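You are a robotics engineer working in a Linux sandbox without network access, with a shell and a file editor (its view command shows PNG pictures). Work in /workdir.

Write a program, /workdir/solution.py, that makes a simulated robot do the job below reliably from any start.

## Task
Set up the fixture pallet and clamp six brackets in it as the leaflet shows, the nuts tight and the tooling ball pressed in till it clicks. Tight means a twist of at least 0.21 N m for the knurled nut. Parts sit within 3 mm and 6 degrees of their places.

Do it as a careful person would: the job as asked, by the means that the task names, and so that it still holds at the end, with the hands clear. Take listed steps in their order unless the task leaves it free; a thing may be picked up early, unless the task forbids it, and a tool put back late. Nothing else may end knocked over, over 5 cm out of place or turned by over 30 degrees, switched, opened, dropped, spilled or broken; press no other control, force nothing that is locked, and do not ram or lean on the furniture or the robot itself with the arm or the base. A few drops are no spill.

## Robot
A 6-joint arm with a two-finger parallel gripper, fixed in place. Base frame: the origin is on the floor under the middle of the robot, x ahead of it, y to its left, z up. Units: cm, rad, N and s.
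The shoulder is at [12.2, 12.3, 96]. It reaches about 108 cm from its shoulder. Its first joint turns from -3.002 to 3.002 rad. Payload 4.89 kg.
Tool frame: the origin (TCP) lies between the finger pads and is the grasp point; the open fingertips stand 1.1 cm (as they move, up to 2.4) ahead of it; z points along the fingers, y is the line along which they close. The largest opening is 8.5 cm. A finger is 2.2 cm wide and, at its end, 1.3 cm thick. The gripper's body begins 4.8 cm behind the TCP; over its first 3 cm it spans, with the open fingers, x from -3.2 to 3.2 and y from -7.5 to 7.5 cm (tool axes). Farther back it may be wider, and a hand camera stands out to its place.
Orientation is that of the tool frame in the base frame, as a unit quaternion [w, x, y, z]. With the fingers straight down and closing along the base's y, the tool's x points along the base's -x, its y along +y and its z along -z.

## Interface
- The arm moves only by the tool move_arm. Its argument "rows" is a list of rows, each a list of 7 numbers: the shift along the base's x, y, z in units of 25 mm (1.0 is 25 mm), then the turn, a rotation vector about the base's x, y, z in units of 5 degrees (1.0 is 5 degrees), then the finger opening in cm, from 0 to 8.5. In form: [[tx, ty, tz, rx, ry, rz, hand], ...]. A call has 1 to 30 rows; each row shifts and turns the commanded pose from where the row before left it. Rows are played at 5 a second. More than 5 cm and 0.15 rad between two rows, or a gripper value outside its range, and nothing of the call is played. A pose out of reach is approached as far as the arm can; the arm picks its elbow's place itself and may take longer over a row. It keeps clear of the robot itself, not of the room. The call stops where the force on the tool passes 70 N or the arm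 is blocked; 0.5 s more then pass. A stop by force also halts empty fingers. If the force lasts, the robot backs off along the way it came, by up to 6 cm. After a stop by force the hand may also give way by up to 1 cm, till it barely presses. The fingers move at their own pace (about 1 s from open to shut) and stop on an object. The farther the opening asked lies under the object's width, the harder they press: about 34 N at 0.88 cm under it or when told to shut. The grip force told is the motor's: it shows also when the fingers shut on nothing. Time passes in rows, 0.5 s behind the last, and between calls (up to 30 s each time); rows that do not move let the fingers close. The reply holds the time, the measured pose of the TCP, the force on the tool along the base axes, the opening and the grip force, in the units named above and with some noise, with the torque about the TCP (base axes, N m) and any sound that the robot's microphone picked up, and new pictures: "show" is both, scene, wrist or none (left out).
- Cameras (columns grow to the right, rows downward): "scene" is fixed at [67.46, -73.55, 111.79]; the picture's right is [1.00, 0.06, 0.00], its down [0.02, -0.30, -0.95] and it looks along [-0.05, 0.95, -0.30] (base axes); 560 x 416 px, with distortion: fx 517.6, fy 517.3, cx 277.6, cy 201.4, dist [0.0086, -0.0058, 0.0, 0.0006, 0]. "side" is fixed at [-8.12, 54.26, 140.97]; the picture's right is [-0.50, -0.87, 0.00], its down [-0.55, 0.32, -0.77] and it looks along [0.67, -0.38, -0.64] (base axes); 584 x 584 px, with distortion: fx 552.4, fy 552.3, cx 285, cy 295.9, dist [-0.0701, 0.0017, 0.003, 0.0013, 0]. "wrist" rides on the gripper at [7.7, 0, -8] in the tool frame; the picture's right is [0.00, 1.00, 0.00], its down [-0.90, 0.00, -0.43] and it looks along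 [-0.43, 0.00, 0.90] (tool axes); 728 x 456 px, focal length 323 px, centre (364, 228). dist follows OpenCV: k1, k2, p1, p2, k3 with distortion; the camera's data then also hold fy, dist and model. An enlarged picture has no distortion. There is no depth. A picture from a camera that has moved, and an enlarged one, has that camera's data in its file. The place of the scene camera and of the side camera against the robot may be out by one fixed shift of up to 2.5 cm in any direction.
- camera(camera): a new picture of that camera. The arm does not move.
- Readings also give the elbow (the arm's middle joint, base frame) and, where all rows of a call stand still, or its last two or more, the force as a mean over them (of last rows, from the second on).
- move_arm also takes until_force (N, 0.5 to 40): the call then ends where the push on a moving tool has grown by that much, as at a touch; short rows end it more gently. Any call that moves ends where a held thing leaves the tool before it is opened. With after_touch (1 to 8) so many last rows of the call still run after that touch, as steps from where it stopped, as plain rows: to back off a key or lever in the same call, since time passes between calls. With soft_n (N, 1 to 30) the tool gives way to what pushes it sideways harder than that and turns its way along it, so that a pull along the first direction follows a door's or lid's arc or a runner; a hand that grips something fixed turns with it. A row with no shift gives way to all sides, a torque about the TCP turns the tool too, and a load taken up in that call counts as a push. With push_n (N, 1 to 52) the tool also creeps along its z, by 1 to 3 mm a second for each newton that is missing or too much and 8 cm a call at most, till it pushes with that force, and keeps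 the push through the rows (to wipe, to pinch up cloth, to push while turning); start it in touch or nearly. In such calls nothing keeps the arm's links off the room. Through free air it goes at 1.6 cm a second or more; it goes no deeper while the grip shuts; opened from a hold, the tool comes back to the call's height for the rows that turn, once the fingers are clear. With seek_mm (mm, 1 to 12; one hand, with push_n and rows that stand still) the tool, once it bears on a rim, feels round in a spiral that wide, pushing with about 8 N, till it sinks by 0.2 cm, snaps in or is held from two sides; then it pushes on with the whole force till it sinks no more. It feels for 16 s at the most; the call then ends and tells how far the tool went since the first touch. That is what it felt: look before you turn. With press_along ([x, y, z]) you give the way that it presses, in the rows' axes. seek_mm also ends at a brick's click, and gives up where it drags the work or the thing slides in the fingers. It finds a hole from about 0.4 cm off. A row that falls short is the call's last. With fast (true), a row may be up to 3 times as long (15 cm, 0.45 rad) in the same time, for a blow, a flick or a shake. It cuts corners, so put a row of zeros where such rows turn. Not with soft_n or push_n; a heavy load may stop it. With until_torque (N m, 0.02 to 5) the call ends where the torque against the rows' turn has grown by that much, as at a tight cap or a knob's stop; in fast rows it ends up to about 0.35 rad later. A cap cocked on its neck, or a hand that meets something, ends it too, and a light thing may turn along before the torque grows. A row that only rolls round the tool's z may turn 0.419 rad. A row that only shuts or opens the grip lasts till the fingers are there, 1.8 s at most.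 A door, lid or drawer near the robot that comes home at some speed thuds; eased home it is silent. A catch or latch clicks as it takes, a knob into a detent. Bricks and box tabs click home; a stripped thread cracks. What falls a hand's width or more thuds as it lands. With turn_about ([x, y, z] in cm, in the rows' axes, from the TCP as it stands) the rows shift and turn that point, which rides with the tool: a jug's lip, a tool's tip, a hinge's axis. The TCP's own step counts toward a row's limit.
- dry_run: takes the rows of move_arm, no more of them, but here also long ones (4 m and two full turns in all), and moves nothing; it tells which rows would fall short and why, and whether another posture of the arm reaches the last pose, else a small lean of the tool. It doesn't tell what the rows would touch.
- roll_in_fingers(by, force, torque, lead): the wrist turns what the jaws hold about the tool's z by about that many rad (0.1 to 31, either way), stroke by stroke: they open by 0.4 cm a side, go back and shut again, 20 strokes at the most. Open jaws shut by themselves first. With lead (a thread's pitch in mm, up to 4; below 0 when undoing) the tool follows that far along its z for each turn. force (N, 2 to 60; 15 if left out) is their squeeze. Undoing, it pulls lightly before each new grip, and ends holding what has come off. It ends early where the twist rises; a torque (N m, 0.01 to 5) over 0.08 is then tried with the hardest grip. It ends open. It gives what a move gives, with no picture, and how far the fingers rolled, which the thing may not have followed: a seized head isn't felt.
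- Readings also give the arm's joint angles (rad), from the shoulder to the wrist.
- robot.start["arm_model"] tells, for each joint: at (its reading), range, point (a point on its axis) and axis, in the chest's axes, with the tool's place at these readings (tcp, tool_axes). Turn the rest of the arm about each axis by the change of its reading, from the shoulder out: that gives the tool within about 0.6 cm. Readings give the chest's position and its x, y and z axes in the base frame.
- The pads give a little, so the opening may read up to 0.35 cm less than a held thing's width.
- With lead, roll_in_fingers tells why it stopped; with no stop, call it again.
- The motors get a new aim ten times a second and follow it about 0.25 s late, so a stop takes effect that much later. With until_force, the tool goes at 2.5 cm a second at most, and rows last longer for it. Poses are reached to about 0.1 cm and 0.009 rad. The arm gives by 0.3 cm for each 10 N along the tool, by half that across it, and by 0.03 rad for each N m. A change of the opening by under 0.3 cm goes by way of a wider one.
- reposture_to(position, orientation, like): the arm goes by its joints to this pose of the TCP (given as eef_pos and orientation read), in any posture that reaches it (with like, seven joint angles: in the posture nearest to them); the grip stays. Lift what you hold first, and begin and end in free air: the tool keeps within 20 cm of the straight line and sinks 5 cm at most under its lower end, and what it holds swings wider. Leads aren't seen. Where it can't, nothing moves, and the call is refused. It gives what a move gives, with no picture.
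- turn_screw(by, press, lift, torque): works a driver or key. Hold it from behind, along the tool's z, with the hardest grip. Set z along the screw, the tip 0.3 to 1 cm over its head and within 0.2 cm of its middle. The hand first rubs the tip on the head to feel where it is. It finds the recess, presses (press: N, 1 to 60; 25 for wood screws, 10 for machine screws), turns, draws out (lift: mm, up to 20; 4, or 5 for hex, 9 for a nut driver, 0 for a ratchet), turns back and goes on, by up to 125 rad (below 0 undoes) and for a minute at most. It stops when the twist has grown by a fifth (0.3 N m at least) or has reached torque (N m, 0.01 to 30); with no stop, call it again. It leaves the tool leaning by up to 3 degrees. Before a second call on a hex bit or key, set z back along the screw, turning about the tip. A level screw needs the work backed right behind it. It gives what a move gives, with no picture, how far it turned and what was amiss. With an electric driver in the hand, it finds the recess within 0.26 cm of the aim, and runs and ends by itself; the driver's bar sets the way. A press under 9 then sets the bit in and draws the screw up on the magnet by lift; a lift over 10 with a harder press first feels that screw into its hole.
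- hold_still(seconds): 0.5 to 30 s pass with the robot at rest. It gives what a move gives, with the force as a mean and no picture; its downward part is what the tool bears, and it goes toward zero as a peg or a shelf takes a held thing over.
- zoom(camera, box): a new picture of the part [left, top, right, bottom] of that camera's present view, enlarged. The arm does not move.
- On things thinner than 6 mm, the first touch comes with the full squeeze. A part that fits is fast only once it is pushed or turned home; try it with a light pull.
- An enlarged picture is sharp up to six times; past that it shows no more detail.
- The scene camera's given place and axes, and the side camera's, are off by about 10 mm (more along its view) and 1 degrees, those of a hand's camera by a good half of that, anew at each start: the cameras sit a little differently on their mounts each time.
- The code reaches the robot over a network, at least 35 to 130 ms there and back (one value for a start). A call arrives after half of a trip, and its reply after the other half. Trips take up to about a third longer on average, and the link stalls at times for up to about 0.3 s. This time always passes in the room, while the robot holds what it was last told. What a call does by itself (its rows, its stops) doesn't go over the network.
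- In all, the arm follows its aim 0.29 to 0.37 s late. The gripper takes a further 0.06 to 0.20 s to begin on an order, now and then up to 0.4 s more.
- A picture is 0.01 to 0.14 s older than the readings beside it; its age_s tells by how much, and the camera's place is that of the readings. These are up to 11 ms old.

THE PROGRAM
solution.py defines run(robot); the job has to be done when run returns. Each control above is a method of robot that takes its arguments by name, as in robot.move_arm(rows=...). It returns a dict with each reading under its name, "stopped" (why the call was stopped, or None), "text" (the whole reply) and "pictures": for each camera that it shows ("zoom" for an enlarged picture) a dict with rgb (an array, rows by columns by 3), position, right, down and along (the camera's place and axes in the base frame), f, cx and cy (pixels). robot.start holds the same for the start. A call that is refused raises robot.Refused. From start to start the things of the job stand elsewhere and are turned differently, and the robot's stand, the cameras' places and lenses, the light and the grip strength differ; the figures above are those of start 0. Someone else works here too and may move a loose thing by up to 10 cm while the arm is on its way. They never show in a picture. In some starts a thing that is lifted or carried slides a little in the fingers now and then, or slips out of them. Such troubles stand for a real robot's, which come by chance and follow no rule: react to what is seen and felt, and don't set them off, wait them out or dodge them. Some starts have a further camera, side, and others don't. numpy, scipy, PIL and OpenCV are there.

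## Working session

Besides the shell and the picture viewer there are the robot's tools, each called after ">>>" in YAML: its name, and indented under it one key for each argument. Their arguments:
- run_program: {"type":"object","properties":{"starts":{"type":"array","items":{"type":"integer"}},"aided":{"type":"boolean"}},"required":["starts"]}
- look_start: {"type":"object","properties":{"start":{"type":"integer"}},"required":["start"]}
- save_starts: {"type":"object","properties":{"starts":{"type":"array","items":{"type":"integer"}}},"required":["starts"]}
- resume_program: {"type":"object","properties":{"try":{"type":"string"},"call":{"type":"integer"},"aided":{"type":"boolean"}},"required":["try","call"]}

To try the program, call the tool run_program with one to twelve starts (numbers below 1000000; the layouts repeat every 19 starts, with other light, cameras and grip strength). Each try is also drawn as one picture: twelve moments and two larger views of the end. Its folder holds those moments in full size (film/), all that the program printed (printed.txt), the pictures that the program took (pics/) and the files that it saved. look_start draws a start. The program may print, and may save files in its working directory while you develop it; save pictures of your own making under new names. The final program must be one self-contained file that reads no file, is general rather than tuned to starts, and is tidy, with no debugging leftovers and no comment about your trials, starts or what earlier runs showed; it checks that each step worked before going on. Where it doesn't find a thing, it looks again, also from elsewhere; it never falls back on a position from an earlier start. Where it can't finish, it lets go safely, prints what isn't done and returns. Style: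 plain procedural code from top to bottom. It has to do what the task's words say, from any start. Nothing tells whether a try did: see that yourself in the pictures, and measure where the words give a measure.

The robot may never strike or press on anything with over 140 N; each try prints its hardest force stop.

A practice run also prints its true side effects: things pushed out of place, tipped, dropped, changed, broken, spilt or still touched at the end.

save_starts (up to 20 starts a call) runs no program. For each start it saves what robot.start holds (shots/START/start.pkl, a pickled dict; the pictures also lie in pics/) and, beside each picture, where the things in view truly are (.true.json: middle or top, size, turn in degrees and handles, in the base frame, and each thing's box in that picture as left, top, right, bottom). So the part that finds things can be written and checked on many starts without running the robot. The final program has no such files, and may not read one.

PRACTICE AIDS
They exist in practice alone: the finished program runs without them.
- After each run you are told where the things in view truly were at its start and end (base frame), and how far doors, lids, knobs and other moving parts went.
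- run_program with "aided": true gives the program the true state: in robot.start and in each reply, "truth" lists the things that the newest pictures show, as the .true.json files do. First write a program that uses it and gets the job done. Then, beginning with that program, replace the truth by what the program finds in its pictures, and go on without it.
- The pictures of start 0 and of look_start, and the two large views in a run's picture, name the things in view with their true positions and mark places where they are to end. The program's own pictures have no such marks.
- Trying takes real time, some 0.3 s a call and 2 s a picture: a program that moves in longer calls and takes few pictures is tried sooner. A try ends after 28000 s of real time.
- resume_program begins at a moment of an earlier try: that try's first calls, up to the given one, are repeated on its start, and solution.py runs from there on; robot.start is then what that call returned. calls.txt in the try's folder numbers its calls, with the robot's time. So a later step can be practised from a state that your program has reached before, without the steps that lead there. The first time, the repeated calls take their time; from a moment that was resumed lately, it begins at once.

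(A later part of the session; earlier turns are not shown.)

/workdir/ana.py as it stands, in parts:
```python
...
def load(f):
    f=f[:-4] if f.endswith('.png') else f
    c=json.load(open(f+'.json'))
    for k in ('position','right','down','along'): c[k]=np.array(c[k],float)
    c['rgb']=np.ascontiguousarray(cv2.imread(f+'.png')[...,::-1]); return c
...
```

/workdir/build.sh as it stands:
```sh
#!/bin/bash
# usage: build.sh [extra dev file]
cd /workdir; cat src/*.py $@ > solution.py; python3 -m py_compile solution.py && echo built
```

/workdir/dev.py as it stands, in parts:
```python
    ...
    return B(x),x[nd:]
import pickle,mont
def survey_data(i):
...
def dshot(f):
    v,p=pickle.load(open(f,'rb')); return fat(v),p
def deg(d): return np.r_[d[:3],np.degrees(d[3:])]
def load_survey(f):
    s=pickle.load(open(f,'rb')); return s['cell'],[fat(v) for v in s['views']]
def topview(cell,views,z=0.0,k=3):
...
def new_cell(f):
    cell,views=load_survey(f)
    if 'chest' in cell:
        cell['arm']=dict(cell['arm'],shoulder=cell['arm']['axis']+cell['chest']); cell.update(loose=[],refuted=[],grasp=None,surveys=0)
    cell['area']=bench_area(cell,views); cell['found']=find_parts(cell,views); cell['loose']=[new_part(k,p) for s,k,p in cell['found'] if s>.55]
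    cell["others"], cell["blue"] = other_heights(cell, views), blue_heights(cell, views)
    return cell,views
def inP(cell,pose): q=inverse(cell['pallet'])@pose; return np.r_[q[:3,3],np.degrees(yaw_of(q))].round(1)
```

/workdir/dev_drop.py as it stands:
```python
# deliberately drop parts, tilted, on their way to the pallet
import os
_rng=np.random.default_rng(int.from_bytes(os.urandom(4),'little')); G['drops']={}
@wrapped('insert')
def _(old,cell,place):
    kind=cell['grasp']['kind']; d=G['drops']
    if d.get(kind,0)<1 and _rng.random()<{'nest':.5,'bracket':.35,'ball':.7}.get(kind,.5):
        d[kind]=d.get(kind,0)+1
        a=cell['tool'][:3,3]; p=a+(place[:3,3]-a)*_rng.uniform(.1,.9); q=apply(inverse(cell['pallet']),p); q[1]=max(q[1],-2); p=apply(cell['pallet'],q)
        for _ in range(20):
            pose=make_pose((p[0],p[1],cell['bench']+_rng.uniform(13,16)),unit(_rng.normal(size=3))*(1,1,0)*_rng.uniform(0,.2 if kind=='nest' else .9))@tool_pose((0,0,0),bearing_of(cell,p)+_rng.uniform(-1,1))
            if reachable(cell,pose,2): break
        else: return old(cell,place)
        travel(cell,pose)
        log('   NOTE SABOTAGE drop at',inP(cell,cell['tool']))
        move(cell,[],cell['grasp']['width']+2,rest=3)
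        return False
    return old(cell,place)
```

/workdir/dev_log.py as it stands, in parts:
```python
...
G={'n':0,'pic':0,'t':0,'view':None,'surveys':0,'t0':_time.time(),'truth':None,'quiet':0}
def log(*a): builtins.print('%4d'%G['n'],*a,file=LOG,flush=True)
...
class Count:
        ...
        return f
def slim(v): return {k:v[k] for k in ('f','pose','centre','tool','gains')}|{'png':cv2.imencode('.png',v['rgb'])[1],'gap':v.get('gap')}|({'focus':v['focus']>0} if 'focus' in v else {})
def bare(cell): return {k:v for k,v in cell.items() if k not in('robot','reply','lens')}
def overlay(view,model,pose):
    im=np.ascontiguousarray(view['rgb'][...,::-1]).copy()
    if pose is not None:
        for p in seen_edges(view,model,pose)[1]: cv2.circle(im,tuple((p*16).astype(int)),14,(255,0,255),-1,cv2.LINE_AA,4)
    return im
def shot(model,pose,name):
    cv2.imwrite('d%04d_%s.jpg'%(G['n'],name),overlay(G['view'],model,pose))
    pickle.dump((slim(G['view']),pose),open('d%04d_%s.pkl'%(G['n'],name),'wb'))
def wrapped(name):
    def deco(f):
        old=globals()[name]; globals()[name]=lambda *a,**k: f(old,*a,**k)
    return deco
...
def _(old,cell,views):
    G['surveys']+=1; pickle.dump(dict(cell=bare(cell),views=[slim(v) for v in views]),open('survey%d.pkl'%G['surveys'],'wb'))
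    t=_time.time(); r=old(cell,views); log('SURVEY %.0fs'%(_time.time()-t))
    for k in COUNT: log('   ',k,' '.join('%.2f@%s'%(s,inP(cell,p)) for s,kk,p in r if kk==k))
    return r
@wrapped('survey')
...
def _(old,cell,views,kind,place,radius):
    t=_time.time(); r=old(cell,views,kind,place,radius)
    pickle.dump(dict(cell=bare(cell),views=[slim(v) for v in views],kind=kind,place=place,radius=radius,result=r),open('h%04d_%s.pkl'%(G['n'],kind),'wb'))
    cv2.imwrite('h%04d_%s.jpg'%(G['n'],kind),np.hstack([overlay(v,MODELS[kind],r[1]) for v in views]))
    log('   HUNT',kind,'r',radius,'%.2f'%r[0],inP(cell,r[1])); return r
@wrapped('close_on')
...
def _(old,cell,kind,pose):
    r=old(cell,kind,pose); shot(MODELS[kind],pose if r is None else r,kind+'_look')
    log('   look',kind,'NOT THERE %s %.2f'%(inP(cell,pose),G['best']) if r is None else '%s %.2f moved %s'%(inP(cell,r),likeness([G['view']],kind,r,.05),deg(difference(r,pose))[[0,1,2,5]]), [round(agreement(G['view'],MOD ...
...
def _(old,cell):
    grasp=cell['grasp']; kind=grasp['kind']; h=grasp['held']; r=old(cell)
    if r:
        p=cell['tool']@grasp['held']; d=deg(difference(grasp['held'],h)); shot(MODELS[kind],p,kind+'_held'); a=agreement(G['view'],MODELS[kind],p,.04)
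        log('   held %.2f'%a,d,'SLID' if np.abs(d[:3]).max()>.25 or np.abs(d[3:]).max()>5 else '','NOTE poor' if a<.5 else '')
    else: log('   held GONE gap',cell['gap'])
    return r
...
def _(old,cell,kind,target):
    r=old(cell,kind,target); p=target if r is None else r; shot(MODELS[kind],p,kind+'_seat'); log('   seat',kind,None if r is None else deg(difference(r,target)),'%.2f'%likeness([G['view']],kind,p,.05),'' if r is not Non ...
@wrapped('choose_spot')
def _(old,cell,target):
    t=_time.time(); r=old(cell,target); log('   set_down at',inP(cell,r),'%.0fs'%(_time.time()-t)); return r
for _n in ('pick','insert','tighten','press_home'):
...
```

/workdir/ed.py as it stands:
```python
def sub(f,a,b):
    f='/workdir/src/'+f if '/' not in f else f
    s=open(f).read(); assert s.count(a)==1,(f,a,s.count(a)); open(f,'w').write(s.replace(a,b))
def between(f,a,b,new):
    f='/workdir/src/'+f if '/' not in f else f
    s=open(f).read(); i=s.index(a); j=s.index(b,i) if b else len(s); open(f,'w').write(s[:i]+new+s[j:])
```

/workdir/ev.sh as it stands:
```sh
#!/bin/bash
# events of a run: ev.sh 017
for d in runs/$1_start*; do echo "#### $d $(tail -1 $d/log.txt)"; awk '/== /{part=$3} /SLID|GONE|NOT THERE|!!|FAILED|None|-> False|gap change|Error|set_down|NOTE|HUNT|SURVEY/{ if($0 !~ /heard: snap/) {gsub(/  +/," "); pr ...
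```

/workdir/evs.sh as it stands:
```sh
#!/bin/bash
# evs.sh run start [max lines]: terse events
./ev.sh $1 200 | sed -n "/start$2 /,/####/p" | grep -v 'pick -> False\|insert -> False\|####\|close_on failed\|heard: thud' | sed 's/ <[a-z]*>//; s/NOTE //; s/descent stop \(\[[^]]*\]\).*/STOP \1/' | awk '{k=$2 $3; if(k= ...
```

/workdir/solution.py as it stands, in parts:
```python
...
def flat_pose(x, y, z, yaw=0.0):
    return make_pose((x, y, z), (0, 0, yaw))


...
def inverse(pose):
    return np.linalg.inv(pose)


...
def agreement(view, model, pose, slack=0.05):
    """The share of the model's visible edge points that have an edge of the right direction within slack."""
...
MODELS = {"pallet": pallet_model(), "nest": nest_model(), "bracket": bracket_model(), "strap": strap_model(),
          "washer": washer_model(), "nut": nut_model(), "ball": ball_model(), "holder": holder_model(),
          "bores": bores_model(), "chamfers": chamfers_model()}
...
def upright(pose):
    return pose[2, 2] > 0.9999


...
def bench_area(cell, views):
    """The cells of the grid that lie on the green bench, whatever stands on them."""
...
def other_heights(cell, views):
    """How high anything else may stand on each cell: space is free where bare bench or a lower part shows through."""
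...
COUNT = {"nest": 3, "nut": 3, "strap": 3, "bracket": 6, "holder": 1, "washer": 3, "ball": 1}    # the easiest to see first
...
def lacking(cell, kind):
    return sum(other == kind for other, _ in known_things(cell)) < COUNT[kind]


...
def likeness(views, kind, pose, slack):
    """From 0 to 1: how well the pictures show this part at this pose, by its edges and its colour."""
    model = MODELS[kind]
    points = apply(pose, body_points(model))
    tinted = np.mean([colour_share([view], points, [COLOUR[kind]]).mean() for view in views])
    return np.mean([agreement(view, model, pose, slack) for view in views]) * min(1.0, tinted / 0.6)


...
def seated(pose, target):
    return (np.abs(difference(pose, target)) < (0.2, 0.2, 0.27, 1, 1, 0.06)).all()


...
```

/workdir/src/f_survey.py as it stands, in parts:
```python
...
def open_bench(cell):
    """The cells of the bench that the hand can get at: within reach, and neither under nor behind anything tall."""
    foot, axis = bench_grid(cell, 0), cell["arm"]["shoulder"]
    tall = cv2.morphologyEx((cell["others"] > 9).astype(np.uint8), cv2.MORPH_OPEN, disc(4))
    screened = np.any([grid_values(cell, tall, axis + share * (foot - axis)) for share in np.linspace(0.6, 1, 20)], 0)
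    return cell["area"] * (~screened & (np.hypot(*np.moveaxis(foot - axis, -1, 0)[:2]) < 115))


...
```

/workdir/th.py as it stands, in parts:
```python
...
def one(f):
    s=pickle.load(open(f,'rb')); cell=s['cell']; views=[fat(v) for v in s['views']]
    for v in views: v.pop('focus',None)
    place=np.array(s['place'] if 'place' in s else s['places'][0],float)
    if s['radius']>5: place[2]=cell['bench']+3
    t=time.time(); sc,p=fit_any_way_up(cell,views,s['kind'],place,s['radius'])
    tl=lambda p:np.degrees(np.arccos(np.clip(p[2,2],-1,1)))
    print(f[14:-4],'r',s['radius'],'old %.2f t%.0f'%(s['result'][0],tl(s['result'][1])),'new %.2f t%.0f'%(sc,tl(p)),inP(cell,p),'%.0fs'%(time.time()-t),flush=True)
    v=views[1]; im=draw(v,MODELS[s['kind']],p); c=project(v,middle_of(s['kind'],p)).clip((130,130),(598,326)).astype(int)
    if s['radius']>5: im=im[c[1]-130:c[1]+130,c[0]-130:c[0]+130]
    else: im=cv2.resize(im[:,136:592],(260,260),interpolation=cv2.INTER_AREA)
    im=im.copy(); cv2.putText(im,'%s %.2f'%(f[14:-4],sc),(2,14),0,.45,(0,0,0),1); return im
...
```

```bash
cd /workdir; python3 - <<'E'
from ed import *
L='/workdir/dev_log.py'
sub(L,"'png':cv2.imencode('.png',v['rgb'])[1]","'png':cv2.imencode('.jpg',v['rgb'],[cv2.IMWRITE_JPEG_QUALITY,96,cv2.IMWRITE_JPEG_SAMPLING_FACTOR,cv2.IMWRITE_JPEG_SAMPLING_FACTOR_444])[1]")
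sub(L,"import pickle,","import gzip,pickle,")
sub(L,"def overlay(","def dump(o,f):\n    with gzip.open(f,'wb',3) as h: pickle.dump(o,h)\ndef overlay(")
between(L,"def shot(","def wrapped","""def shot(model,pose,name,odd=False):
    cv2.imwrite('%s%04d_%s.jpg'%('d' if odd else 'z',G['n'],name),cv2.resize(overlay(G['view'],model,pose),None,fx=1 if odd else .6,fy=1 if odd else .6,interpolation=cv2.INTER_AREA),[1,85])
    if odd: dump((slim(G['view']),pose),'d%04d_%s.pkl'%(G['n'],name))
""")
sub(L,"pickle.dump(dict(cell=bare(cell),views=[slim(v) for v in views]),open('survey%d.pkl'%G['surveys'],'wb'))","dump(dict(cell=bare(cell),views=[slim(v) for v in views]),'survey%d.pkl'%G['surveys'])")
sub(L,"pickle.dump(dict(cell=bare(cell),views=[slim(v) for v in views],kind=kind,place=place,radius=radius,result=r),open('h%04d_%s.pkl'%(G['n'],kind),'wb'))","dump(dict(cell=bare(cell),views=[slim(v) for v in views],kind=kind,place=place,radius=radius,result=r),'h%04d_%s.pkl'%(G['n'],kind))")
sub(L,"np.hstack([overlay(v,MODELS[kind],r[1]) for v in views]))","np.hstack([overlay(v,MODELS[kind],r[1]) for v in views]),[1,80])")
sub(L,"kind+'_look')","kind+'_look',r is None or not upright(r) or likeness([G['view']],kind,r,.05)<.7)")
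sub(L,"shot(MODELS[kind],p,kind+'_held'); a=agreement(G['view'],MODELS[kind],p,.04)","a=agreement(G['view'],MODELS[kind],p,.04); shot(MODELS[kind],p,kind+'_held',a<.6 or np.abs(d[:3]).max()>.25)")
sub(L,"shot(MODELS[kind],p,kind+'_seat');","shot(MODELS[kind],p,kind+'_seat',r is None or not seated(r,target));")
sub(L,"log('   set_down at',inP(cell,r),","log('   set_down at',inP(cell,r[1]),'lean %.0f'%np.degrees(np.arcsin(-(r[0]@inverse(cell['grasp']['held']))[2,0])),")
sub(L,"'%.2f'%r[0],inP(cell,r[1])); return r","'%.2f'%r[0],inP(cell,r[1]),'%.0fs'%(_time.time()-t)); return r")
sub(L,"'lean %.0f'%np" if False else "for k in COUNT: log(","for k in COUNT:\n        if lacking(cell,k): log(")
s=open('dev.py').read()
s=s.replace("import pickle,mont","import pickle,mont,gzip\ndef load(f):\n    try: return pickle.load(gzip.open(f))\n    except gzip.BadGzipFile: return pickle.load(open(f,'rb'))")
s=s.replace("v,p=pickle.load(open(f,'rb'))","v,p=load(f)").replace("s=pickle.load(open(f,'rb')); return s['cell']","s=load(f); return s['cell']")
s=s.replace("cell['area']=bench_area(cell,views); cell['found']","cell['area']=bench_area(cell,views); cell['others']=other_heights(cell,views); cell['open']=open_bench(cell); cell['found']")
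open('dev.py','w').write(s)
s=open('th.py').read().replace("pickle.load(open(f,'rb'))","load(f)"); open('th.py','w').write(s)
open('dev_drop.py','w').write('''# deliberately let parts go while they are lifted or carried, as a slip would
import os
_rng=np.random.default_rng(int.from_bytes(os.urandom(4),'little')); G['drops']={}; G['drop']=None
CHANCE={'nest':.08,'bracket':.12,'strap':.17,'washer':.17,'nut':.25,'ball':.7}
@wrapped('close_on')
def _(old,cell,g):
    r=old(cell,g); k=g['kind']; d=G['drops']; G['drop']=None
    if r and d.get(k,0)<1 and sum(d.values())<3+(k=='ball') and _rng.random()<CHANCE[k]:
        d[k]=1; G['drop']=[int(_rng.choice([4,5,7,8,9,10,11,12,13])),g['width']]
    return r
_getattr=Count.__getattr__
def _sab(s,k):
    f=_getattr(s,k)
    def g(**kw):
        if k=='move_arm' and G['drop'] and G['cell']['grasp']:
            left,w=G['drop']; rows=kw['rows']
            if left>=len(rows): G['drop'][0]-=len(rows)
            else:
                G['drop']=None; rows=[r[:6]+[w+2 if i>=left else r[6]] for i,r in enumerate((rows+[[0.]*7]*3)[:left+3])][:30]
                f(**dict(kw,rows=rows)); r=dict(f(rows=[[0.]*6+[0.0]]*2,show='none')); r['stopped']='the held thing left the tool'
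                log('   NOTE SABOTAGE drop at',inP(G['cell'],flat_pose(*r['eef_pos']))); return r
        return f(**kw)
    return g
Count.__getattr__=_sab
''')
E
./build.sh dev_log.py; python3 -m pyflakes solution.py 2>/dev/null | head
```

```text
built
```

>>> run_program:
  starts: [38,39,40,41,42,43,44,45,46,47,48,49]

```text
start 38: the program ran to its end; ended at 1371 s after 573 calls; force stops 0; side effects: none; picture: runs/020_start38/film.png
truly, at the start (base frame, cm): twin nest middle [58.6, 34.2, 75.7], turned 135.0 degrees; pallet bracket middle [29.7, 47.9, 75.8], turned 128.0 degrees; pallet bracket middle [33.3, 27.7, 76.2], turned 109.0 degrees; strap clamp middle [68.6, -12.5, 74.6], turned 57.0 degrees; thick washer middle [76.0, -0.3, 76.0], turned -45.0 degrees; twin nest middle [66.2, 21.0, 75.7], turned -26.0 degrees; pallet bracket middle [44.6, 31.9, 76.2], turned 158.0 degrees; pallet bracket middle [23.9, 40.2, 75.8], turned 111.0 degrees; strap clamp middle [86.5, -13.9, 74.6], turned -73.0 degrees; thick washer middle [79.6, -3.9, 76.0], turned -45.0 degrees; twin nest middle [80.3, 14.6, 75.7], turned 117.0 degrees; pallet bracket middle [48.2, 53.9, 75.8], turned 47.0 degrees; pallet bracket middle [50.1, 44.7, 75.8], turned 128.0 degrees; strap clamp middle [75.8, -18.5, 74.6], turned -165.0 degrees; thick washer middle [83.1, -7.4, 76.0], turned -45.0 degrees; knurled nut middle [59.4, -7.9, 74.9], turned 163.0 degrees
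truly, at the end (base frame, cm): twin nest middle [47.8, 16.9, 77.9], turned 135.0 degrees; pallet bracket middle [46.2, 18.6, 78.8], turned -45.0 degrees; pallet bracket middle [49.5, 15.2, 78.8], turned -45.0 degrees; strap clamp middle [47.9, 16.9, 80.6], turned -45.0 degrees; thick washer middle [47.8, 16.9, 81.5], turned 5.0 degrees; twin nest middle [61.4, 3.3, 77.9], turned -45.0 degrees; pallet bracket middle [59.7, 4.9, 78.8], turned -45.0 degrees; pallet bracket middle [56.4, 8.4, 78.8], turned -45.0 degrees; strap clamp middle [61.5, 3.3, 80.6], turned -45.0 degrees; thick washer middle [61.4, 3.3, 81.5], turned 15.0 degrees; twin nest middle [54.7, 10.1, 77.9], turned 135.0 degrees; pallet bracket middle [63.2, 1.6, 78.8], turned -45.0 degrees; pallet bracket middle [53.0, 11.7, 78.8], turned -45.0 degrees; strap clamp middle [54.7, 10.1, 80.6], turned 135.0 degrees; thick washer middle [54.6, 10.2, 81.5], turned 14.0 degrees; knurled nut middle [61.4, 3.3, 82.7], turned 17.0 degrees
All parts are fitted, tight and checked.

start 39: the program ran to its end; ended at 1182 s after 538 calls; force stops 0; side effects: none; picture: runs/020_start39/film.png
truly, at the start (base frame, cm): twin nest middle [63.1, 40.8, 75.7], turned 61.0 degrees; pallet bracket middle [31.8, 53.8, 75.8], turned -147.0 degrees; pallet bracket middle [44.4, 65.5, 75.8], turned -109.0 degrees; strap clamp middle [73.4, 6.1, 74.6], turned -4.0 degrees; thick washer middle [79.5, 10.3, 76.0], turned -45.0 degrees; twin nest middle [70.7, 29.7, 75.7], turned -31.0 degrees; pallet bracket middle [38.2, 40.9, 76.2], turned 127.0 degrees; pallet bracket middle [59.3, 52.8, 75.8], turned -84.0 degrees; strap clamp middle [75.9, 21.0, 74.6], turned 78.0 degrees; thick washer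 middle [83.1, 6.7, 76.0], turned -45.0 degrees; twin nest middle [85.9, 25.1, 75.7], turned 142.0 degrees; pallet bracket middle [24.5, 46.5, 75.8], turned -106.0 degrees; pallet bracket middle [46.0, 46.5, 76.2], turned -120.0 degrees; strap clamp middle [81.9, -6.9, 74.6], turned 166.0 degrees; thick washer middle [86.6, 3.2, 76.0], turned -45.0 degrees; knurled nut middle [94.9, 5.3, 74.9], turned 29.0 degrees
truly, at the end (base frame, cm): twin nest middle [51.4, 27.5, 77.9], turned -45.0 degrees; pallet bracket middle [53.1, 25.9, 78.8], turned -45.0 degrees; pallet bracket middle [49.8, 29.2, 78.8], turned -45.0 degrees; strap clamp middle [58.1, 20.8, 80.6], turned -45.0 degrees; thick washer middle [58.1, 20.7, 81.5], turned 11.0 degrees; twin nest middle [65.0, 13.9, 77.9], turned -45.0 degrees; pallet bracket middle [56.5, 22.5, 78.8], turned -45.0 degrees; pallet bracket middle [59.9, 19.0, 78.8], turned -45.0 degrees; strap clamp middle [65.0, 14.0, 80.6], turned -45.0 degrees; thick washer middle [51.3, 27.5, 81.5], turned 8.0 degrees; twin nest middle [58.2, 20.7, 77.9], turned 135.0 degrees; pallet bracket middle [66.7, 12.3, 78.8], turned -45.0 degrees; pallet bracket middle [63.3, 15.6, 78.8], turned -45.0 degrees; strap clamp middle [51.3, 27.5, 80.6], turned 135.0 degrees; thick washer middle [65.0, 13.9, 81.5], turned 9.0 degrees; knurled nut middle [58.2, 20.7, 82.7], turned -72.0 degrees
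All parts are fitted, tight and checked.

start 40: the program ran to its end; ended at 1458 s after 695 calls; force stops 0; side effects: none; picture: runs/020_start40/film.png
truly, at the start (base frame, cm): twin nest middle [64.7, 57.2, 75.7], turned -47.0 degrees; pallet bracket middle [38.3, 42.0, 75.8], turned -122.0 degrees; pallet bracket middle [46.0, 35.4, 75.8], turned -165.0 degrees; strap clamp middle [58.9, 21.0, 74.6], turned -53.0 degrees; thick washer middle [79.5, 24.4, 76.0], turned -45.0 degrees; twin nest middle [72.7, 47.7, 75.7], turned -44.0 degrees; pallet bracket middle [38.4, 57.6, 76.2], turned -54.0 degrees; pallet bracket middle [23.1, 59.7, 75.8], turned 153.0 degrees; strap clamp middle [86.7, 8.3, 74.6], turned 59.0 degrees; thick washer middle [83.1, 20.9, 76.0], turned -45.0 degrees; twin nest middle [99.2, 28.2, 75.7], turned -32.0 degrees; pallet bracket middle [59.7, 66.3, 75.8], turned -132.0 degrees; pallet bracket middle [36.8, 72.2, 75.8], turned -173.0 degrees; strap clamp middle [71.9, 16.1, 74.6], turned -159.0 degrees; thick washer middle [86.6, 17.3, 76.0], turned -45.0 degrees; knurled nut middle [83.2, 49.3, 74.9], turned 174.0 degrees
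truly, at the end (base frame, cm): twin nest middle [58.2, 34.8, 77.9], turned -45.0 degrees; pallet bracket middle [63.3, 29.8, 78.8], turned -45.0 degrees; pallet bracket middle [53.2, 40.0, 78.8], turned -45.0 degrees; strap clamp middle [64.9, 28.0, 80.6], turned -45.0 degrees; thick washer middle [58.2, 34.8, 81.5], turned 6.0 degrees; twin nest middle [51.4, 41.6, 77.9], turned -45.0 degrees; pallet bracket middle [56.5, 36.5, 78.8], turned -45.0 degrees; pallet bracket middle [59.9, 33.1, 78.8], turned -45.0 degrees; strap clamp middle [58.1, 34.8, 80.6], turned 135.0 degrees; thick washer middle [65.0, 28.1, 81.5], turned 1.0 degrees; twin nest middle [65.0, 28.1, 77.9], turned -45.0 degrees; pallet bracket middle [66.7, 26.4, 78.8], turned -45.0 degrees; pallet bracket middle [49.7, 43.3, 78.8], turned -45.0 degrees; strap clamp middle [51.5, 41.6, 80.6], turned 135.0 degrees; thick washer middle [51.4, 41.7, 81.5], turned 10.0 degrees; knurled nut middle [65.0, 28.1, 82.7], turned 13.0 degrees
All parts are fitted, tight and checked.

start 41: the program ran to its end; ended at 1571 s after 719 calls; force stops 0; side effects: none; picture: runs/020_start41/film.png
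truly, at the start (base frame, cm): twin nest middle [62.2, 47.7, 75.7], turned 138.0 degrees; pallet bracket middle [39.7, 55.7, 76.2], turned 127.0 degrees; pallet bracket middle [34.5, 64.2, 75.8], turned -98.0 degrees; strap clamp middle [70.6, 10.0, 74.6], turned 41.0 degrees; thick washer middle [79.5, 17.3, 76.0], turned -45.0 degrees; twin nest middle [73.2, 42.4, 75.7], turned -60.0 degrees; pallet bracket middle [63.3, 56.7, 75.8], turned 45.0 degrees; pallet bracket middle [55.1, 63.5, 75.8], turned -170.0 degrees; strap clamp middle [75.7, 5.6, 74.6], turned 37.0 degrees; thick washer middle [83.1, 13.8, 76.0], turned -45.0 degrees; twin nest middle [107.0, 32.0, 75.7], turned -94.0 degrees; pallet bracket middle [36.7, 46.5, 76.2], turned 31.0 degrees; pallet bracket middle [41.6, 31.6, 75.8], turned 34.0 degrees; strap clamp middle [79.5, 31.4, 74.6], turned 5.0 degrees; thick washer middle [86.6, 10.3, 76.0], turned -45.0 degrees; knurled nut middle [83.9, 23.3, 74.9], turned -26.0 degrees
truly, at the end (base frame, cm): twin nest middle [51.4, 34.6, 77.9], turned 135.0 degrees; pallet bracket middle [56.5, 29.5, 78.8], turned -45.0 degrees; pallet bracket middle [53.0, 32.9, 78.8], turned -45.0 degrees; strap clamp middle [64.9, 21.0, 80.6], turned -45.0 degrees; thick washer middle [51.5, 34.6, 81.5], turned 6.0 degrees; twin nest middle [58.2, 27.8, 77.9], turned -45.0 degrees; pallet bracket middle [49.7, 36.3, 78.8], turned -45.0 degrees; pallet bracket middle [59.9, 26.1, 78.8], turned -45.0 degrees; strap clamp middle [58.1, 27.8, 80.6], turned -45.0 degrees; thick washer middle [58.1, 27.7, 81.5], turned 10.0 degrees; twin nest middle [65.0, 21.0, 77.9], turned -45.0 degrees; pallet bracket middle [63.4, 22.7, 78.8], turned -45.0 degrees; pallet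 bracket middle [66.7, 19.3, 78.8], turned -45.0 degrees; strap clamp middle [51.3, 34.6, 80.6], turned -45.0 degrees; thick washer middle [65.0, 21.0, 81.5], turned 7.0 degrees; knurled nut middle [58.2, 27.8, 82.7], turned -170.0 degrees
Not done: 1 x ball not fitted.

start 42: the program ran to its end; ended at 1461 s after 678 calls; force stops 0; side effects: none; picture: runs/020_start42/film.png
truly, at the start (base frame, cm): twin nest middle [64.3, 56.1, 75.7], turned 121.0 degrees; pallet bracket middle [35.4, 59.4, 76.2], turned -50.0 degrees; pallet bracket middle [31.3, 66.5, 75.8], turned 158.0 degrees; strap clamp middle [73.7, 14.4, 74.6], turned 11.0 degrees; thick washer middle [79.5, 24.4, 76.0], turned -45.0 degrees; twin nest middle [72.3, 46.7, 75.7], turned -58.0 degrees; pallet bracket middle [54.7, 72.0, 75.8], turned -166.0 degrees; pallet bracket middle [41.9, 80.3, 75.8], turned -6.0 degrees; strap clamp middle [78.8, 5.3, 74.6], turned -27.0 degrees; thick washer middle [83.1, 20.9, 76.0], turned -45.0 degrees; twin nest middle [82.7, 36.8, 75.7], turned 34.0 degrees; pallet bracket middle [36.2, 45.1, 75.8], turned 44.0 degrees; pallet bracket middle [25.6, 62.4, 75.8], turned 49.0 degrees; strap clamp middle [85.3, 10.4, 74.6], turned 2.0 degrees; thick washer middle [86.6, 17.3, 76.0], turned -45.0 degrees; knurled nut middle [62.6, 44.7, 74.9], turned -118.0 degrees
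truly, at the end (base frame, cm): twin nest middle [58.2, 34.9, 77.9], turned 135.0 degrees; pallet bracket middle [59.9, 33.1, 78.8], turned -45.0 degrees; pallet bracket middle [56.6, 36.6, 78.8], turned -45.0 degrees; strap clamp middle [51.5, 41.6, 80.6], turned -45.0 degrees; thick washer middle [58.2, 34.8, 81.5], turned 9.0 degrees; twin nest middle [65.0, 28.0, 77.9], turned -45.0 degrees; pallet bracket middle [63.3, 29.7, 78.8], turned -45.0 degrees; pallet bracket middle [49.7, 43.3, 78.8], turned -45.0 degrees; strap clamp middle [58.1, 34.9, 80.6], turned -45.0 degrees; thick washer middle [65.0, 28.0, 81.5], turned 7.0 degrees; twin nest middle [51.4, 41.6, 77.9], turned 135.0 degrees; pallet bracket middle [66.6, 26.3, 78.8], turned -45.0 degrees; pallet bracket middle [53.1, 39.9, 78.8], turned -45.0 degrees; strap clamp middle [65.0, 28.1, 80.6], turned -45.0 degrees; thick washer middle [51.4, 41.7, 81.5], turned 13.0 degrees; knurled nut middle [51.4, 41.6, 82.7], turned 73.0 degrees
All parts are fitted, tight and checked.

start 43: the program ran to its end; ended at 1322 s after 571 calls; force stops 0; side effects: none; picture: runs/020_start43/film.png
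truly, at the start (base frame, cm): twin nest middle [57.1, 59.4, 75.7], turned -145.0 degrees; pallet bracket middle [53.6, 71.3, 75.8], turned 144.0 degrees; pallet bracket middle [45.3, 54.9, 75.8], turned 134.0 degrees; strap clamp middle [58.0, 22.8, 74.6], turned -43.0 degrees; thick washer middle [76.0, 27.9, 76.0], turned -45.0 degrees; twin nest middle [67.3, 52.7, 75.7], turned -43.0 degrees; pallet bracket middle [35.1, 59.6, 76.2], turned -45.0 degrees; pallet bracket middle [25.5, 68.7, 75.8], turned 130.0 degrees; strap clamp middle [72.0, 17.9, 74.6], turned 66.0 degrees; thick washer middle [79.5, 24.4, 76.0], turned -45.0 degrees; twin nest middle [74.3, 41.8, 75.7], turned -57.0 degrees; pallet bracket middle [33.1, 75.1, 75.8], turned -41.0 degrees; pallet bracket middle [26.1, 57.9, 75.8], turned -138.0 degrees; strap clamp middle [75.1, 11.6, 74.6], turned 43.0 degrees; thick washer middle [83.1, 20.9, 76.0], turned -45.0 degrees; knurled nut middle [81.5, 36.1, 74.9], turned -27.0 degrees
truly, at the end (base frame, cm): twin nest middle [54.7, 38.4, 77.9], turned 135.0 degrees; pallet bracket middle [63.2, 29.9, 78.8], turned -45.0 degrees; pallet bracket middle [56.3, 36.7, 78.8], turned -45.0 degrees; strap clamp middle [54.7, 38.5, 80.6], turned -45.0 degrees; thick washer middle [47.9, 45.2, 81.5], turned 9.0 degrees; twin nest middle [61.5, 31.6, 77.9], turned -45.0 degrees; pallet bracket middle [49.6, 43.5, 78.8], turned -45.0 degrees; pallet bracket middle [59.7, 33.3, 78.8], turned -45.0 degrees; strap clamp middle [47.9, 45.2, 80.6], turned -45.0 degrees; thick washer middle [54.6, 38.3, 81.5], turned 8.0 degrees; twin nest middle [47.9, 45.2, 77.9], turned -45.0 degrees; pallet bracket middle [53.0, 40.1, 78.8], turned -45.0 degrees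; pallet bracket middle [46.2, 46.9, 78.8], turned -45.0 degrees; strap clamp middle [61.4, 31.6, 80.6], turned -45.0 degrees; thick washer middle [61.4, 31.6, 81.5], turned -59.0 degrees; knurled nut middle [47.9, 45.2, 82.7], turned -162.0 degrees
All parts are fitted, tight and checked.

start 44: the program ran to its end; ended at 2214 s after 974 calls; force stops 0; side effects: none; picture: runs/020_start44/film.png
truly, at the start (base frame, cm): twin nest middle [51.4, 53.2, 75.7], turned -115.0 degrees; pallet bracket middle [23.6, 50.7, 75.8], turned 23.0 degrees; pallet bracket middle [35.1, 64.6, 76.2], turned 124.0 degrees; strap clamp middle [64.8, 16.1, 74.6], turned -171.0 degrees; thick washer middle [72.5, 24.4, 76.0], turned -45.0 degrees; twin nest middle [66.2, 47.4, 75.7], turned 52.0 degrees; pallet bracket middle [27.6, 57.4, 76.2], turned -88.0 degrees; pallet bracket middle [52.9, 66.1, 75.8], turned 91.0 degrees; strap clamp middle [80.0, 26.7, 74.6], turned -88.0 degrees; thick washer middle [76.0, 20.9, 76.0], turned -45.0 degrees; twin nest middle [76.8, 39.2, 75.7], turned 135.0 degrees; pallet bracket middle [35.4, 52.3, 76.2], turned -42.0 degrees; pallet bracket middle [41.4, 59.3, 76.2], turned -133.0 degrees; strap clamp middle [74.2, 9.7, 74.6], turned -136.0 degrees; thick washer middle [79.5, 17.3, 76.0], turned -45.0 degrees; knurled nut middle [87.3, 23.1, 74.9], turned 31.0 degrees
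truly, at the end (base frame, cm): twin nest middle [51.2, 34.9, 77.9], turned -45.0 degrees; pallet bracket middle [56.1, 29.8, 78.8], turned -45.0 degrees; pallet bracket middle [49.5, 36.6, 78.8], turned -45.0 degrees; strap clamp middle [44.2, 41.6, 80.6], turned 135.0 degrees; thick washer middle [44.3, 41.6, 81.5], turned 7.0 degrees; twin nest middle [44.3, 41.6, 77.9], turned 135.0 degrees; pallet bracket middle [52.9, 33.2, 78.8], turned -45.0 degrees; pallet bracket middle [42.7, 43.4, 78.8], turned -45.0 degrees; strap clamp middle [57.9, 28.1, 80.6], turned 135.0 degrees; thick washer middle [51.1, 34.9, 81.5], turned 9.0 degrees; twin nest middle [57.9, 28.1, 77.9], turned 135.0 degrees; pallet bracket middle [46.1, 40.0, 78.8], turned -45.0 degrees; pallet bracket middle [59.5, 26.4, 78.8], turned -45.0 degrees; strap clamp middle [51.1, 34.9, 80.6], turned 135.0 degrees; thick washer middle [57.9, 28.1, 81.5], turned 11.0 degrees; knurled nut middle [44.3, 41.7, 82.7], turned -108.0 degrees
All parts are fitted, tight and checked.

start 45: the program ran to its end; ended at 1544 s after 569 calls; force stops 0; side effects: none; picture: runs/020_start45/film.png
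truly, at the start (base frame, cm): twin nest middle [53.0, 46.2, 75.7], turned -37.0 degrees; pallet bracket middle [28.0, 65.0, 75.8], turned 97.0 degrees; pallet bracket middle [32.8, 46.7, 76.2], turned 61.0 degrees; strap clamp middle [65.0, 11.9, 74.6], turned 33.0 degrees; thick washer middle [72.5, 17.3, 76.0], turned -45.0 degrees; twin nest middle [65.4, 39.4, 75.7], turned 154.0 degrees; pallet bracket middle [18.1, 53.4, 75.8], turned 121.0 degrees; pallet bracket middle [38.8, 69.1, 75.8], turned -142.0 degrees; strap clamp middle [69.5, 7.4, 74.6], turned 45.0 degrees; thick washer middle [76.0, 13.8, 76.0], turned -45.0 degrees; twin nest middle [78.2, 30.1, 75.7], turned 7.0 degrees; pallet bracket middle [46.0, 62.8, 75.8], turned -57.0 degrees; pallet bracket middle [52.0, 58.8, 75.8], turned -150.0 degrees; strap clamp middle [72.4, -0.3, 74.6], turned 151.0 degrees; thick washer middle [79.6, 10.2, 76.0], turned -43.0 degrees; knurled nut middle [92.7, 24.5, 74.9], turned 23.0 degrees
truly, at the end (base frame, cm): twin nest middle [44.4, 34.6, 77.9], turned -45.0 degrees; pallet bracket middle [49.5, 29.5, 78.8], turned -45.0 degrees; pallet bracket middle [59.6, 19.4, 78.8], turned -45.0 degrees; strap clamp middle [57.9, 21.0, 80.6], turned -45.0 degrees; thick washer middle [57.9, 21.0, 81.5], turned 5.0 degrees; twin nest middle [57.9, 21.0, 77.9], turned 135.0 degrees; pallet bracket middle [56.2, 22.7, 78.8], turned -45.0 degrees; pallet bracket middle [52.8, 26.2, 78.8], turned -45.0 degrees; strap clamp middle [51.2, 27.7, 80.6], turned -45.0 degrees; thick washer middle [51.1, 27.8, 81.5], turned 9.0 degrees; twin nest middle [51.1, 27.8, 77.9], turned -45.0 degrees; pallet bracket middle [46.0, 32.8, 78.8], turned -45.0 degrees; pallet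 bracket middle [42.7, 36.3, 78.8], turned -45.0 degrees; strap clamp middle [44.3, 34.5, 80.6], turned 135.0 degrees; thick washer middle [44.3, 34.6, 81.5], turned 9.0 degrees; knurled nut middle [44.3, 34.6, 82.7], turned -102.0 degrees
All parts are fitted, tight and checked.

start 46: the program ran to its end; ended at 1321 s after 559 calls; force stops 0; side effects: none; picture: runs/020_start46/film.png
truly, at the start (base frame, cm): twin nest middle [50.4, 55.6, 75.7], turned -133.0 degrees; pallet bracket middle [21.7, 62.2, 75.8], turned -107.0 degrees; pallet bracket middle [41.3, 63.7, 75.8], turned -27.0 degrees; strap clamp middle [77.3, 15.0, 74.6], turned 139.0 degrees; thick washer middle [68.9, 13.8, 76.0], turned -45.0 degrees; twin nest middle [64.1, 33.9, 75.7], turned 42.0 degrees; pallet bracket middle [39.2, 19.4, 75.8], turned -132.0 degrees; pallet bracket middle [26.3, 34.6, 75.8], turned 15.0 degrees; strap clamp middle [81.5, 1.8, 74.6], turned 99.0 degrees; thick washer middle [72.5, 10.3, 76.0], turned -45.0 degrees; twin nest middle [66.6, 21.8, 75.7], turned 130.0 degrees; pallet bracket middle [36.6, 55.7, 76.2], turned 29.0 degrees; pallet bracket middle [24.2, 46.1, 76.2], turned 136.0 degrees; strap clamp middle [68.2, -3.8, 74.6], turned -132.0 degrees; thick washer middle [76.0, 6.7, 76.0], turned -45.0 degrees; knurled nut middle [63.0, 1.9, 74.9], turned 175.0 degrees
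truly, at the end (base frame, cm): twin nest middle [47.6, 24.2, 77.9], turned 135.0 degrees; pallet bracket middle [39.1, 32.7, 78.8], turned -45.0 degrees; pallet bracket middle [49.3, 22.6, 78.8], turned -45.0 degrees; strap clamp middle [47.5, 24.3, 80.6], turned 135.0 degrees; thick washer middle [54.3, 17.5, 81.5], turned 11.0 degrees; twin nest middle [40.8, 31.0, 77.9], turned 135.0 degrees; pallet bracket middle [52.7, 19.2, 78.8], turned -45.0 degrees; pallet bracket middle [42.5, 29.4, 78.8], turned -45.0 degrees; strap clamp middle [54.4, 17.5, 80.6], turned 135.0 degrees; thick washer middle [47.6, 24.3, 81.5], turned 16.0 degrees; twin nest middle [54.4, 17.5, 77.9], turned 135.0 degrees; pallet bracket middle [56.1, 15.8, 78.8], turned -45.0 degrees; pallet bracket middle [45.9, 25.9, 78.8], turned -45.0 degrees; strap clamp middle [40.7, 31.1, 80.6], turned 135.0 degrees; thick washer middle [40.7, 31.0, 81.5], turned 10.0 degrees; knurled nut middle [40.8, 31.0, 82.7], turned 66.0 degrees
All parts are fitted, tight and checked.

start 47: the program ran to its end; ended at 1248 s after 545 calls; force stops 0; side effects: none; picture: runs/020_start47/film.png
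truly, at the start (base frame, cm): twin nest middle [59.0, 61.6, 75.7], turned 117.0 degrees; pallet bracket middle [37.5, 51.4, 76.2], turned 149.0 degrees; pallet bracket middle [28.3, 57.5, 75.8], turned 35.0 degrees; strap clamp middle [71.3, 10.0, 74.6], turned 45.0 degrees; thick washer middle [79.5, 17.3, 76.0], turned -45.0 degrees; twin nest middle [65.5, 43.8, 75.7], turned -146.0 degrees; pallet bracket middle [53.0, 70.7, 75.8], turned 150.0 degrees; pallet bracket middle [69.7, 53.2, 75.8], turned 51.0 degrees; strap clamp middle [75.9, 6.6, 74.6], turned 43.0 degrees; thick washer middle [83.0, 13.8, 76.0], turned -46.0 degrees; twin nest middle [75.3, 32.1, 75.7], turned -111.0 degrees; pallet bracket middle [45.3, 28.9, 75.8], turned -114.0 degrees; pallet bracket middle [46.9, 52.5, 76.2], turned -132.0 degrees; strap clamp middle [89.8, 32.2, 74.6], turned -101.0 degrees; thick washer middle [86.6, 10.3, 76.0], turned -45.0 degrees; knurled nut middle [97.0, 29.4, 74.9], turned -156.0 degrees
truly, at the end (base frame, cm): twin nest middle [65.0, 21.0, 77.9], turned 135.0 degrees; pallet bracket middle [56.4, 29.5, 78.8], turned -45.0 degrees; pallet bracket middle [49.7, 36.3, 78.8], turned -45.0 degrees; strap clamp middle [64.9, 21.0, 80.6], turned -45.0 degrees; thick washer middle [58.2, 27.8, 81.5], turned 10.0 degrees; twin nest middle [58.2, 27.8, 77.9], turned 135.0 degrees; pallet bracket middle [63.3, 22.8, 78.8], turned -45.0 degrees; pallet bracket middle [53.0, 32.9, 78.8], turned -45.0 degrees; strap clamp middle [58.2, 27.7, 80.6], turned -45.0 degrees; thick washer middle [51.3, 34.5, 81.5], turned 7.0 degrees; twin nest middle [51.4, 34.6, 77.9], turned -45.0 degrees; pallet bracket middle [59.9, 26.1, 78.8], turned -45.0 degrees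; pallet bracket middle [66.7, 19.4, 78.8], turned -45.0 degrees; strap clamp middle [51.3, 34.6, 80.6], turned 135.0 degrees; thick washer middle [64.9, 21.0, 81.5], turned 11.0 degrees; knurled nut middle [65.0, 21.0, 82.7], turned 72.0 degrees
All parts are fitted, tight and checked.

start 48: the program ran to its end; ended at 1220 s after 534 calls; force stops 0; side effects: none; picture: runs/020_start48/film.png
truly, at the start (base frame, cm): twin nest middle [61.8, 40.7, 75.7], turned -41.0 degrees; pallet bracket middle [39.1, 47.3, 76.2], turned 69.0 degrees; pallet bracket middle [24.6, 47.0, 75.8], turned 148.0 degrees; strap clamp middle [47.8, 19.2, 74.6], turned 111.0 degrees; thick washer middle [79.5, 10.3, 76.0], turned -45.0 degrees; twin nest middle [67.9, 31.3, 75.7], turned 30.0 degrees; pallet bracket middle [27.9, 39.8, 75.8], turned -142.0 degrees; pallet bracket middle [57.7, 54.7, 75.8], turned 119.0 degrees; strap clamp middle [71.1, -4.3, 74.6], turned -46.0 degrees; thick washer middle [83.1, 6.7, 76.0], turned -45.0 degrees; twin nest middle [77.1, 24.0, 75.7], turned 20.0 degrees; pallet bracket middle [37.3, 29.0, 75.8], turned 33.0 degrees; pallet bracket middle [46.9, 48.0, 76.2], turned 41.0 degrees; strap clamp middle [88.0, -5.4, 74.6], turned -66.0 degrees; thick washer middle [86.6, 3.2, 76.0], turned -45.0 degrees; knurled nut middle [77.0, -0.7, 74.9], turned 24.0 degrees
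truly, at the end (base frame, cm): twin nest middle [65.0, 13.9, 77.9], turned -45.0 degrees; pallet bracket middle [59.9, 19.1, 78.8], turned -45.0 degrees; pallet bracket middle [53.2, 25.8, 78.8], turned -45.0 degrees; strap clamp middle [58.3, 20.7, 80.6], turned -45.0 degrees; thick washer middle [58.2, 20.7, 81.5], turned 9.0 degrees; twin nest middle [51.4, 27.5, 77.9], turned -45.0 degrees; pallet bracket middle [49.8, 29.3, 78.8], turned -45.0 degrees; pallet bracket middle [56.5, 22.5, 78.8], turned -45.0 degrees; strap clamp middle [51.5, 27.5, 80.6], turned -45.0 degrees; thick washer middle [51.4, 27.5, 81.5], turned 8.0 degrees; twin nest middle [58.2, 20.8, 77.9], turned -45.0 degrees; pallet bracket middle [63.3, 15.7, 78.8], turned -45.0 degrees; pallet bracket middle [66.7, 12.2, 78.8], turned -45.0 degrees; strap clamp middle [65.0, 13.9, 80.6], turned 135.0 degrees; thick washer middle [65.0, 13.9, 81.5], turned 6.0 degrees; knurled nut middle [51.4, 27.5, 82.7], turned -86.0 degrees
All parts are fitted, tight and checked.

start 49: the program ran to its end; ended at 1300 s after 584 calls; force stops 0; side effects: none; picture: runs/020_start49/film.png
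truly, at the start (base frame, cm): twin nest middle [58.8, 44.9, 75.7], turned -27.0 degrees; pallet bracket middle [21.3, 39.0, 75.8], turned 13.0 degrees; pallet bracket middle [34.9, 52.8, 76.2], turned -43.0 degrees; strap clamp middle [68.4, 25.9, 74.6], turned 45.0 degrees; thick washer middle [72.5, 10.3, 76.0], turned -45.0 degrees; twin nest middle [64.3, 34.3, 75.7], turned -45.0 degrees; pallet bracket middle [47.9, 60.2, 75.8], turned -163.0 degrees; pallet bracket middle [36.2, 66.0, 75.8], turned 72.0 degrees; strap clamp middle [70.6, -1.0, 74.6], turned 35.0 degrees; thick washer middle [76.0, 6.7, 76.0], turned -45.0 degrees; twin nest middle [81.1, 26.2, 75.7], turned -167.0 degrees; pallet bracket middle [26.7, 58.6, 75.8], turned 44.0 degrees; pallet bracket middle [37.3, 48.9, 76.2], turned -50.0 degrees; strap clamp middle [56.5, 3.1, 74.6], turned -39.0 degrees; thick washer middle [79.5, 3.2, 76.0], turned -45.0 degrees; knurled nut middle [94.3, 16.6, 74.9], turned -46.0 degrees
truly, at the end (base frame, cm): twin nest middle [58.0, 13.9, 77.9], turned -45.0 degrees; pallet bracket middle [49.5, 22.5, 78.8], turned -45.0 degrees; pallet bracket middle [52.8, 19.0, 78.8], turned -45.0 degrees; strap clamp middle [44.3, 27.6, 80.6], turned -45.0 degrees; thick washer middle [44.3, 27.5, 81.5], turned 8.0 degrees; twin nest middle [44.3, 27.5, 77.9], turned -45.0 degrees; pallet bracket middle [59.7, 12.3, 78.8], turned -45.0 degrees; pallet bracket middle [42.6, 29.2, 78.8], turned -45.0 degrees; strap clamp middle [51.2, 20.8, 80.6], turned -45.0 degrees; thick washer middle [51.2, 20.7, 81.5], turned 9.0 degrees; twin nest middle [51.1, 20.7, 77.9], turned 135.0 degrees; pallet bracket middle [46.0, 25.9, 78.8], turned -45.0 degrees; pallet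 bracket middle [56.3, 15.6, 78.8], turned -45.0 degrees; strap clamp middle [57.9, 14.0, 80.6], turned -45.0 degrees; thick washer middle [57.9, 13.9, 81.5], turned 8.0 degrees; knurled nut middle [51.1, 20.7, 82.7], turned -173.0 degrees
All parts are fitted, tight and checked.
```

```bash
cd /workdir; tail -qn1 runs/020*/log.txt | tr '\n' ';'; for s in 38 39 40 42 43 45 46 47 48 49; do echo "# $s"; ./evs.sh 020 $s 14 100 | grep -v SURVEY; done
```

```text
 573 END real 2160 {'holder': 1}; 538 END real 1919 {'holder': 1}; 695 END real 2331 {'holder': 1}; 719 END real 2514 {'holder': 1, 'ball': 1}; 678 END real 2360 {'holder': 1}; 571 END real 2268 {'holder': 1}; 974 END real 3350 {'holder': 1}; 569 END real 2386 {'holder': 1}; 559 END real 2126 {'holder': 1}; 545 END real 2147 {'holder': 1}; 534 END real 2098 {'holder': 1}; 584 END real 2130 {'holder': 1};# 38
 270 set_down at [-37.6 19.6 -2.2 y114] lean 20 2s
# 39
 247 set_down at [-39.2 27.6 -2.2 y-64] lean 20 1s
# 40
 106 set_down at [5.6 16.4 -2.2 y-167] lean 20 0s
   (+2 more)
 363 !! move_arm stopped in row 3: the held thing left the tool; the commanded pose is [] [58.97, 20
 363 gap change 7.61 0.0 at [10.4 -9.3 8.8 y-98 t180]
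 384 HUNT strap r 12 0.53 [10.3 -10.3 -2.2 y165 t2] 29s
 393 HUNT strap r 2 0.72 [10.3 -10.3 -2.3 y-15] 13s
 486 set_down at [5.6 14.8 -2.2 y-15] lean 0 1s
# 42
 71 lacking ['nut'] NOTE
 114 held 0.97 [ 0.01 -0.03 0.7 0.31 0.7 -0.04] SLID 
 269 set_down at [-28.0 2.0 -2.2 y94] lean 0 1s
 290 held 0.85 [ 0.14 -0. -0.33 0.02 -0.55 -0.12] SLID 
 301 look bracket NOT THERE [-43.5 20.9 -2.2 y-141] 0.00 
 311 HUNT bracket r 12 0.81 [-34.7 25.1 -2.3 y40] 50s
 320 HUNT bracket r 2 0.89 [-34.7 25.0 -2.2 y40] 17s
 389 set_down at [24.8 -2.8 -2.2 y-132] lean 29 0s
   (+1 more)
 451 held 0.86 [ 0. -0.04 0.38 -0.1 0.85 -0.53] SLID 
 499 held 0.95 [-0.02 -0.02 0.6 0.22 0.18 -0.04] SLID 
 571 set_down at [20.0 22.8 -2.2 y51] lean 29 1s
# 43
 107 held 0.90 [ 0.05 -0.02 0.58 -0.2 0.39 -0.16] SLID 
 132 !! move_arm stopped in row 2: the held thing left the tool; the commanded pose is [] [26.08, 57
 132 gap change 5.81 0.0 at [-34.0 -6.4 7.8 y-92 t180]
 142 HUNT bracket r 12 0.58 [-35.2 -8.1 -0.9 y77 t100] 32s
 151 HUNT bracket r 2 0.74 [-35.2 -8.1 -1.0 y76 t99] 14s
 272 set_down at [-29.6 3.6 -2.2 y-105] lean -41 1s
   (+2 more)
 520 held 0.68 [-0.08 -0.01 0.44 0.4 -0.24 0.03] SLID 
# 45
 147 closed to 0.0
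 178 look bracket NOT THERE [-37.9 20.5 -2.2 y-97] 0.00 
 188 HUNT bracket r 12 0.81 [-42.1 27.7 -2.3 y83] 34s
 198 HUNT bracket r 2 0.97 [-42.1 27.7 -2.2 y83] 20s
 228 set_down at [-29.6 8.4 -2.2 y142] lean 10 1s
 248 held 0.89 [ 0.11 0.01 -0.35 0.1 -0.38 0.02] SLID 
 267 set_down at [-28.0 10.0 -2.2 y108] lean 10 1s
# 46
 251 set_down at [-37.6 22.8 -2.2 y-62] lean 10 2s
# 47
 255 set_down at [-29.6 2.0 -2.2 y80] lean -0 1s
# 48
 287 set_down at [18.4 16.4 -2.2 y-171] lean -29 1s
# 49
 221 set_down at [-29.6 8.4 -2.2 y89] lean 20 1s
```

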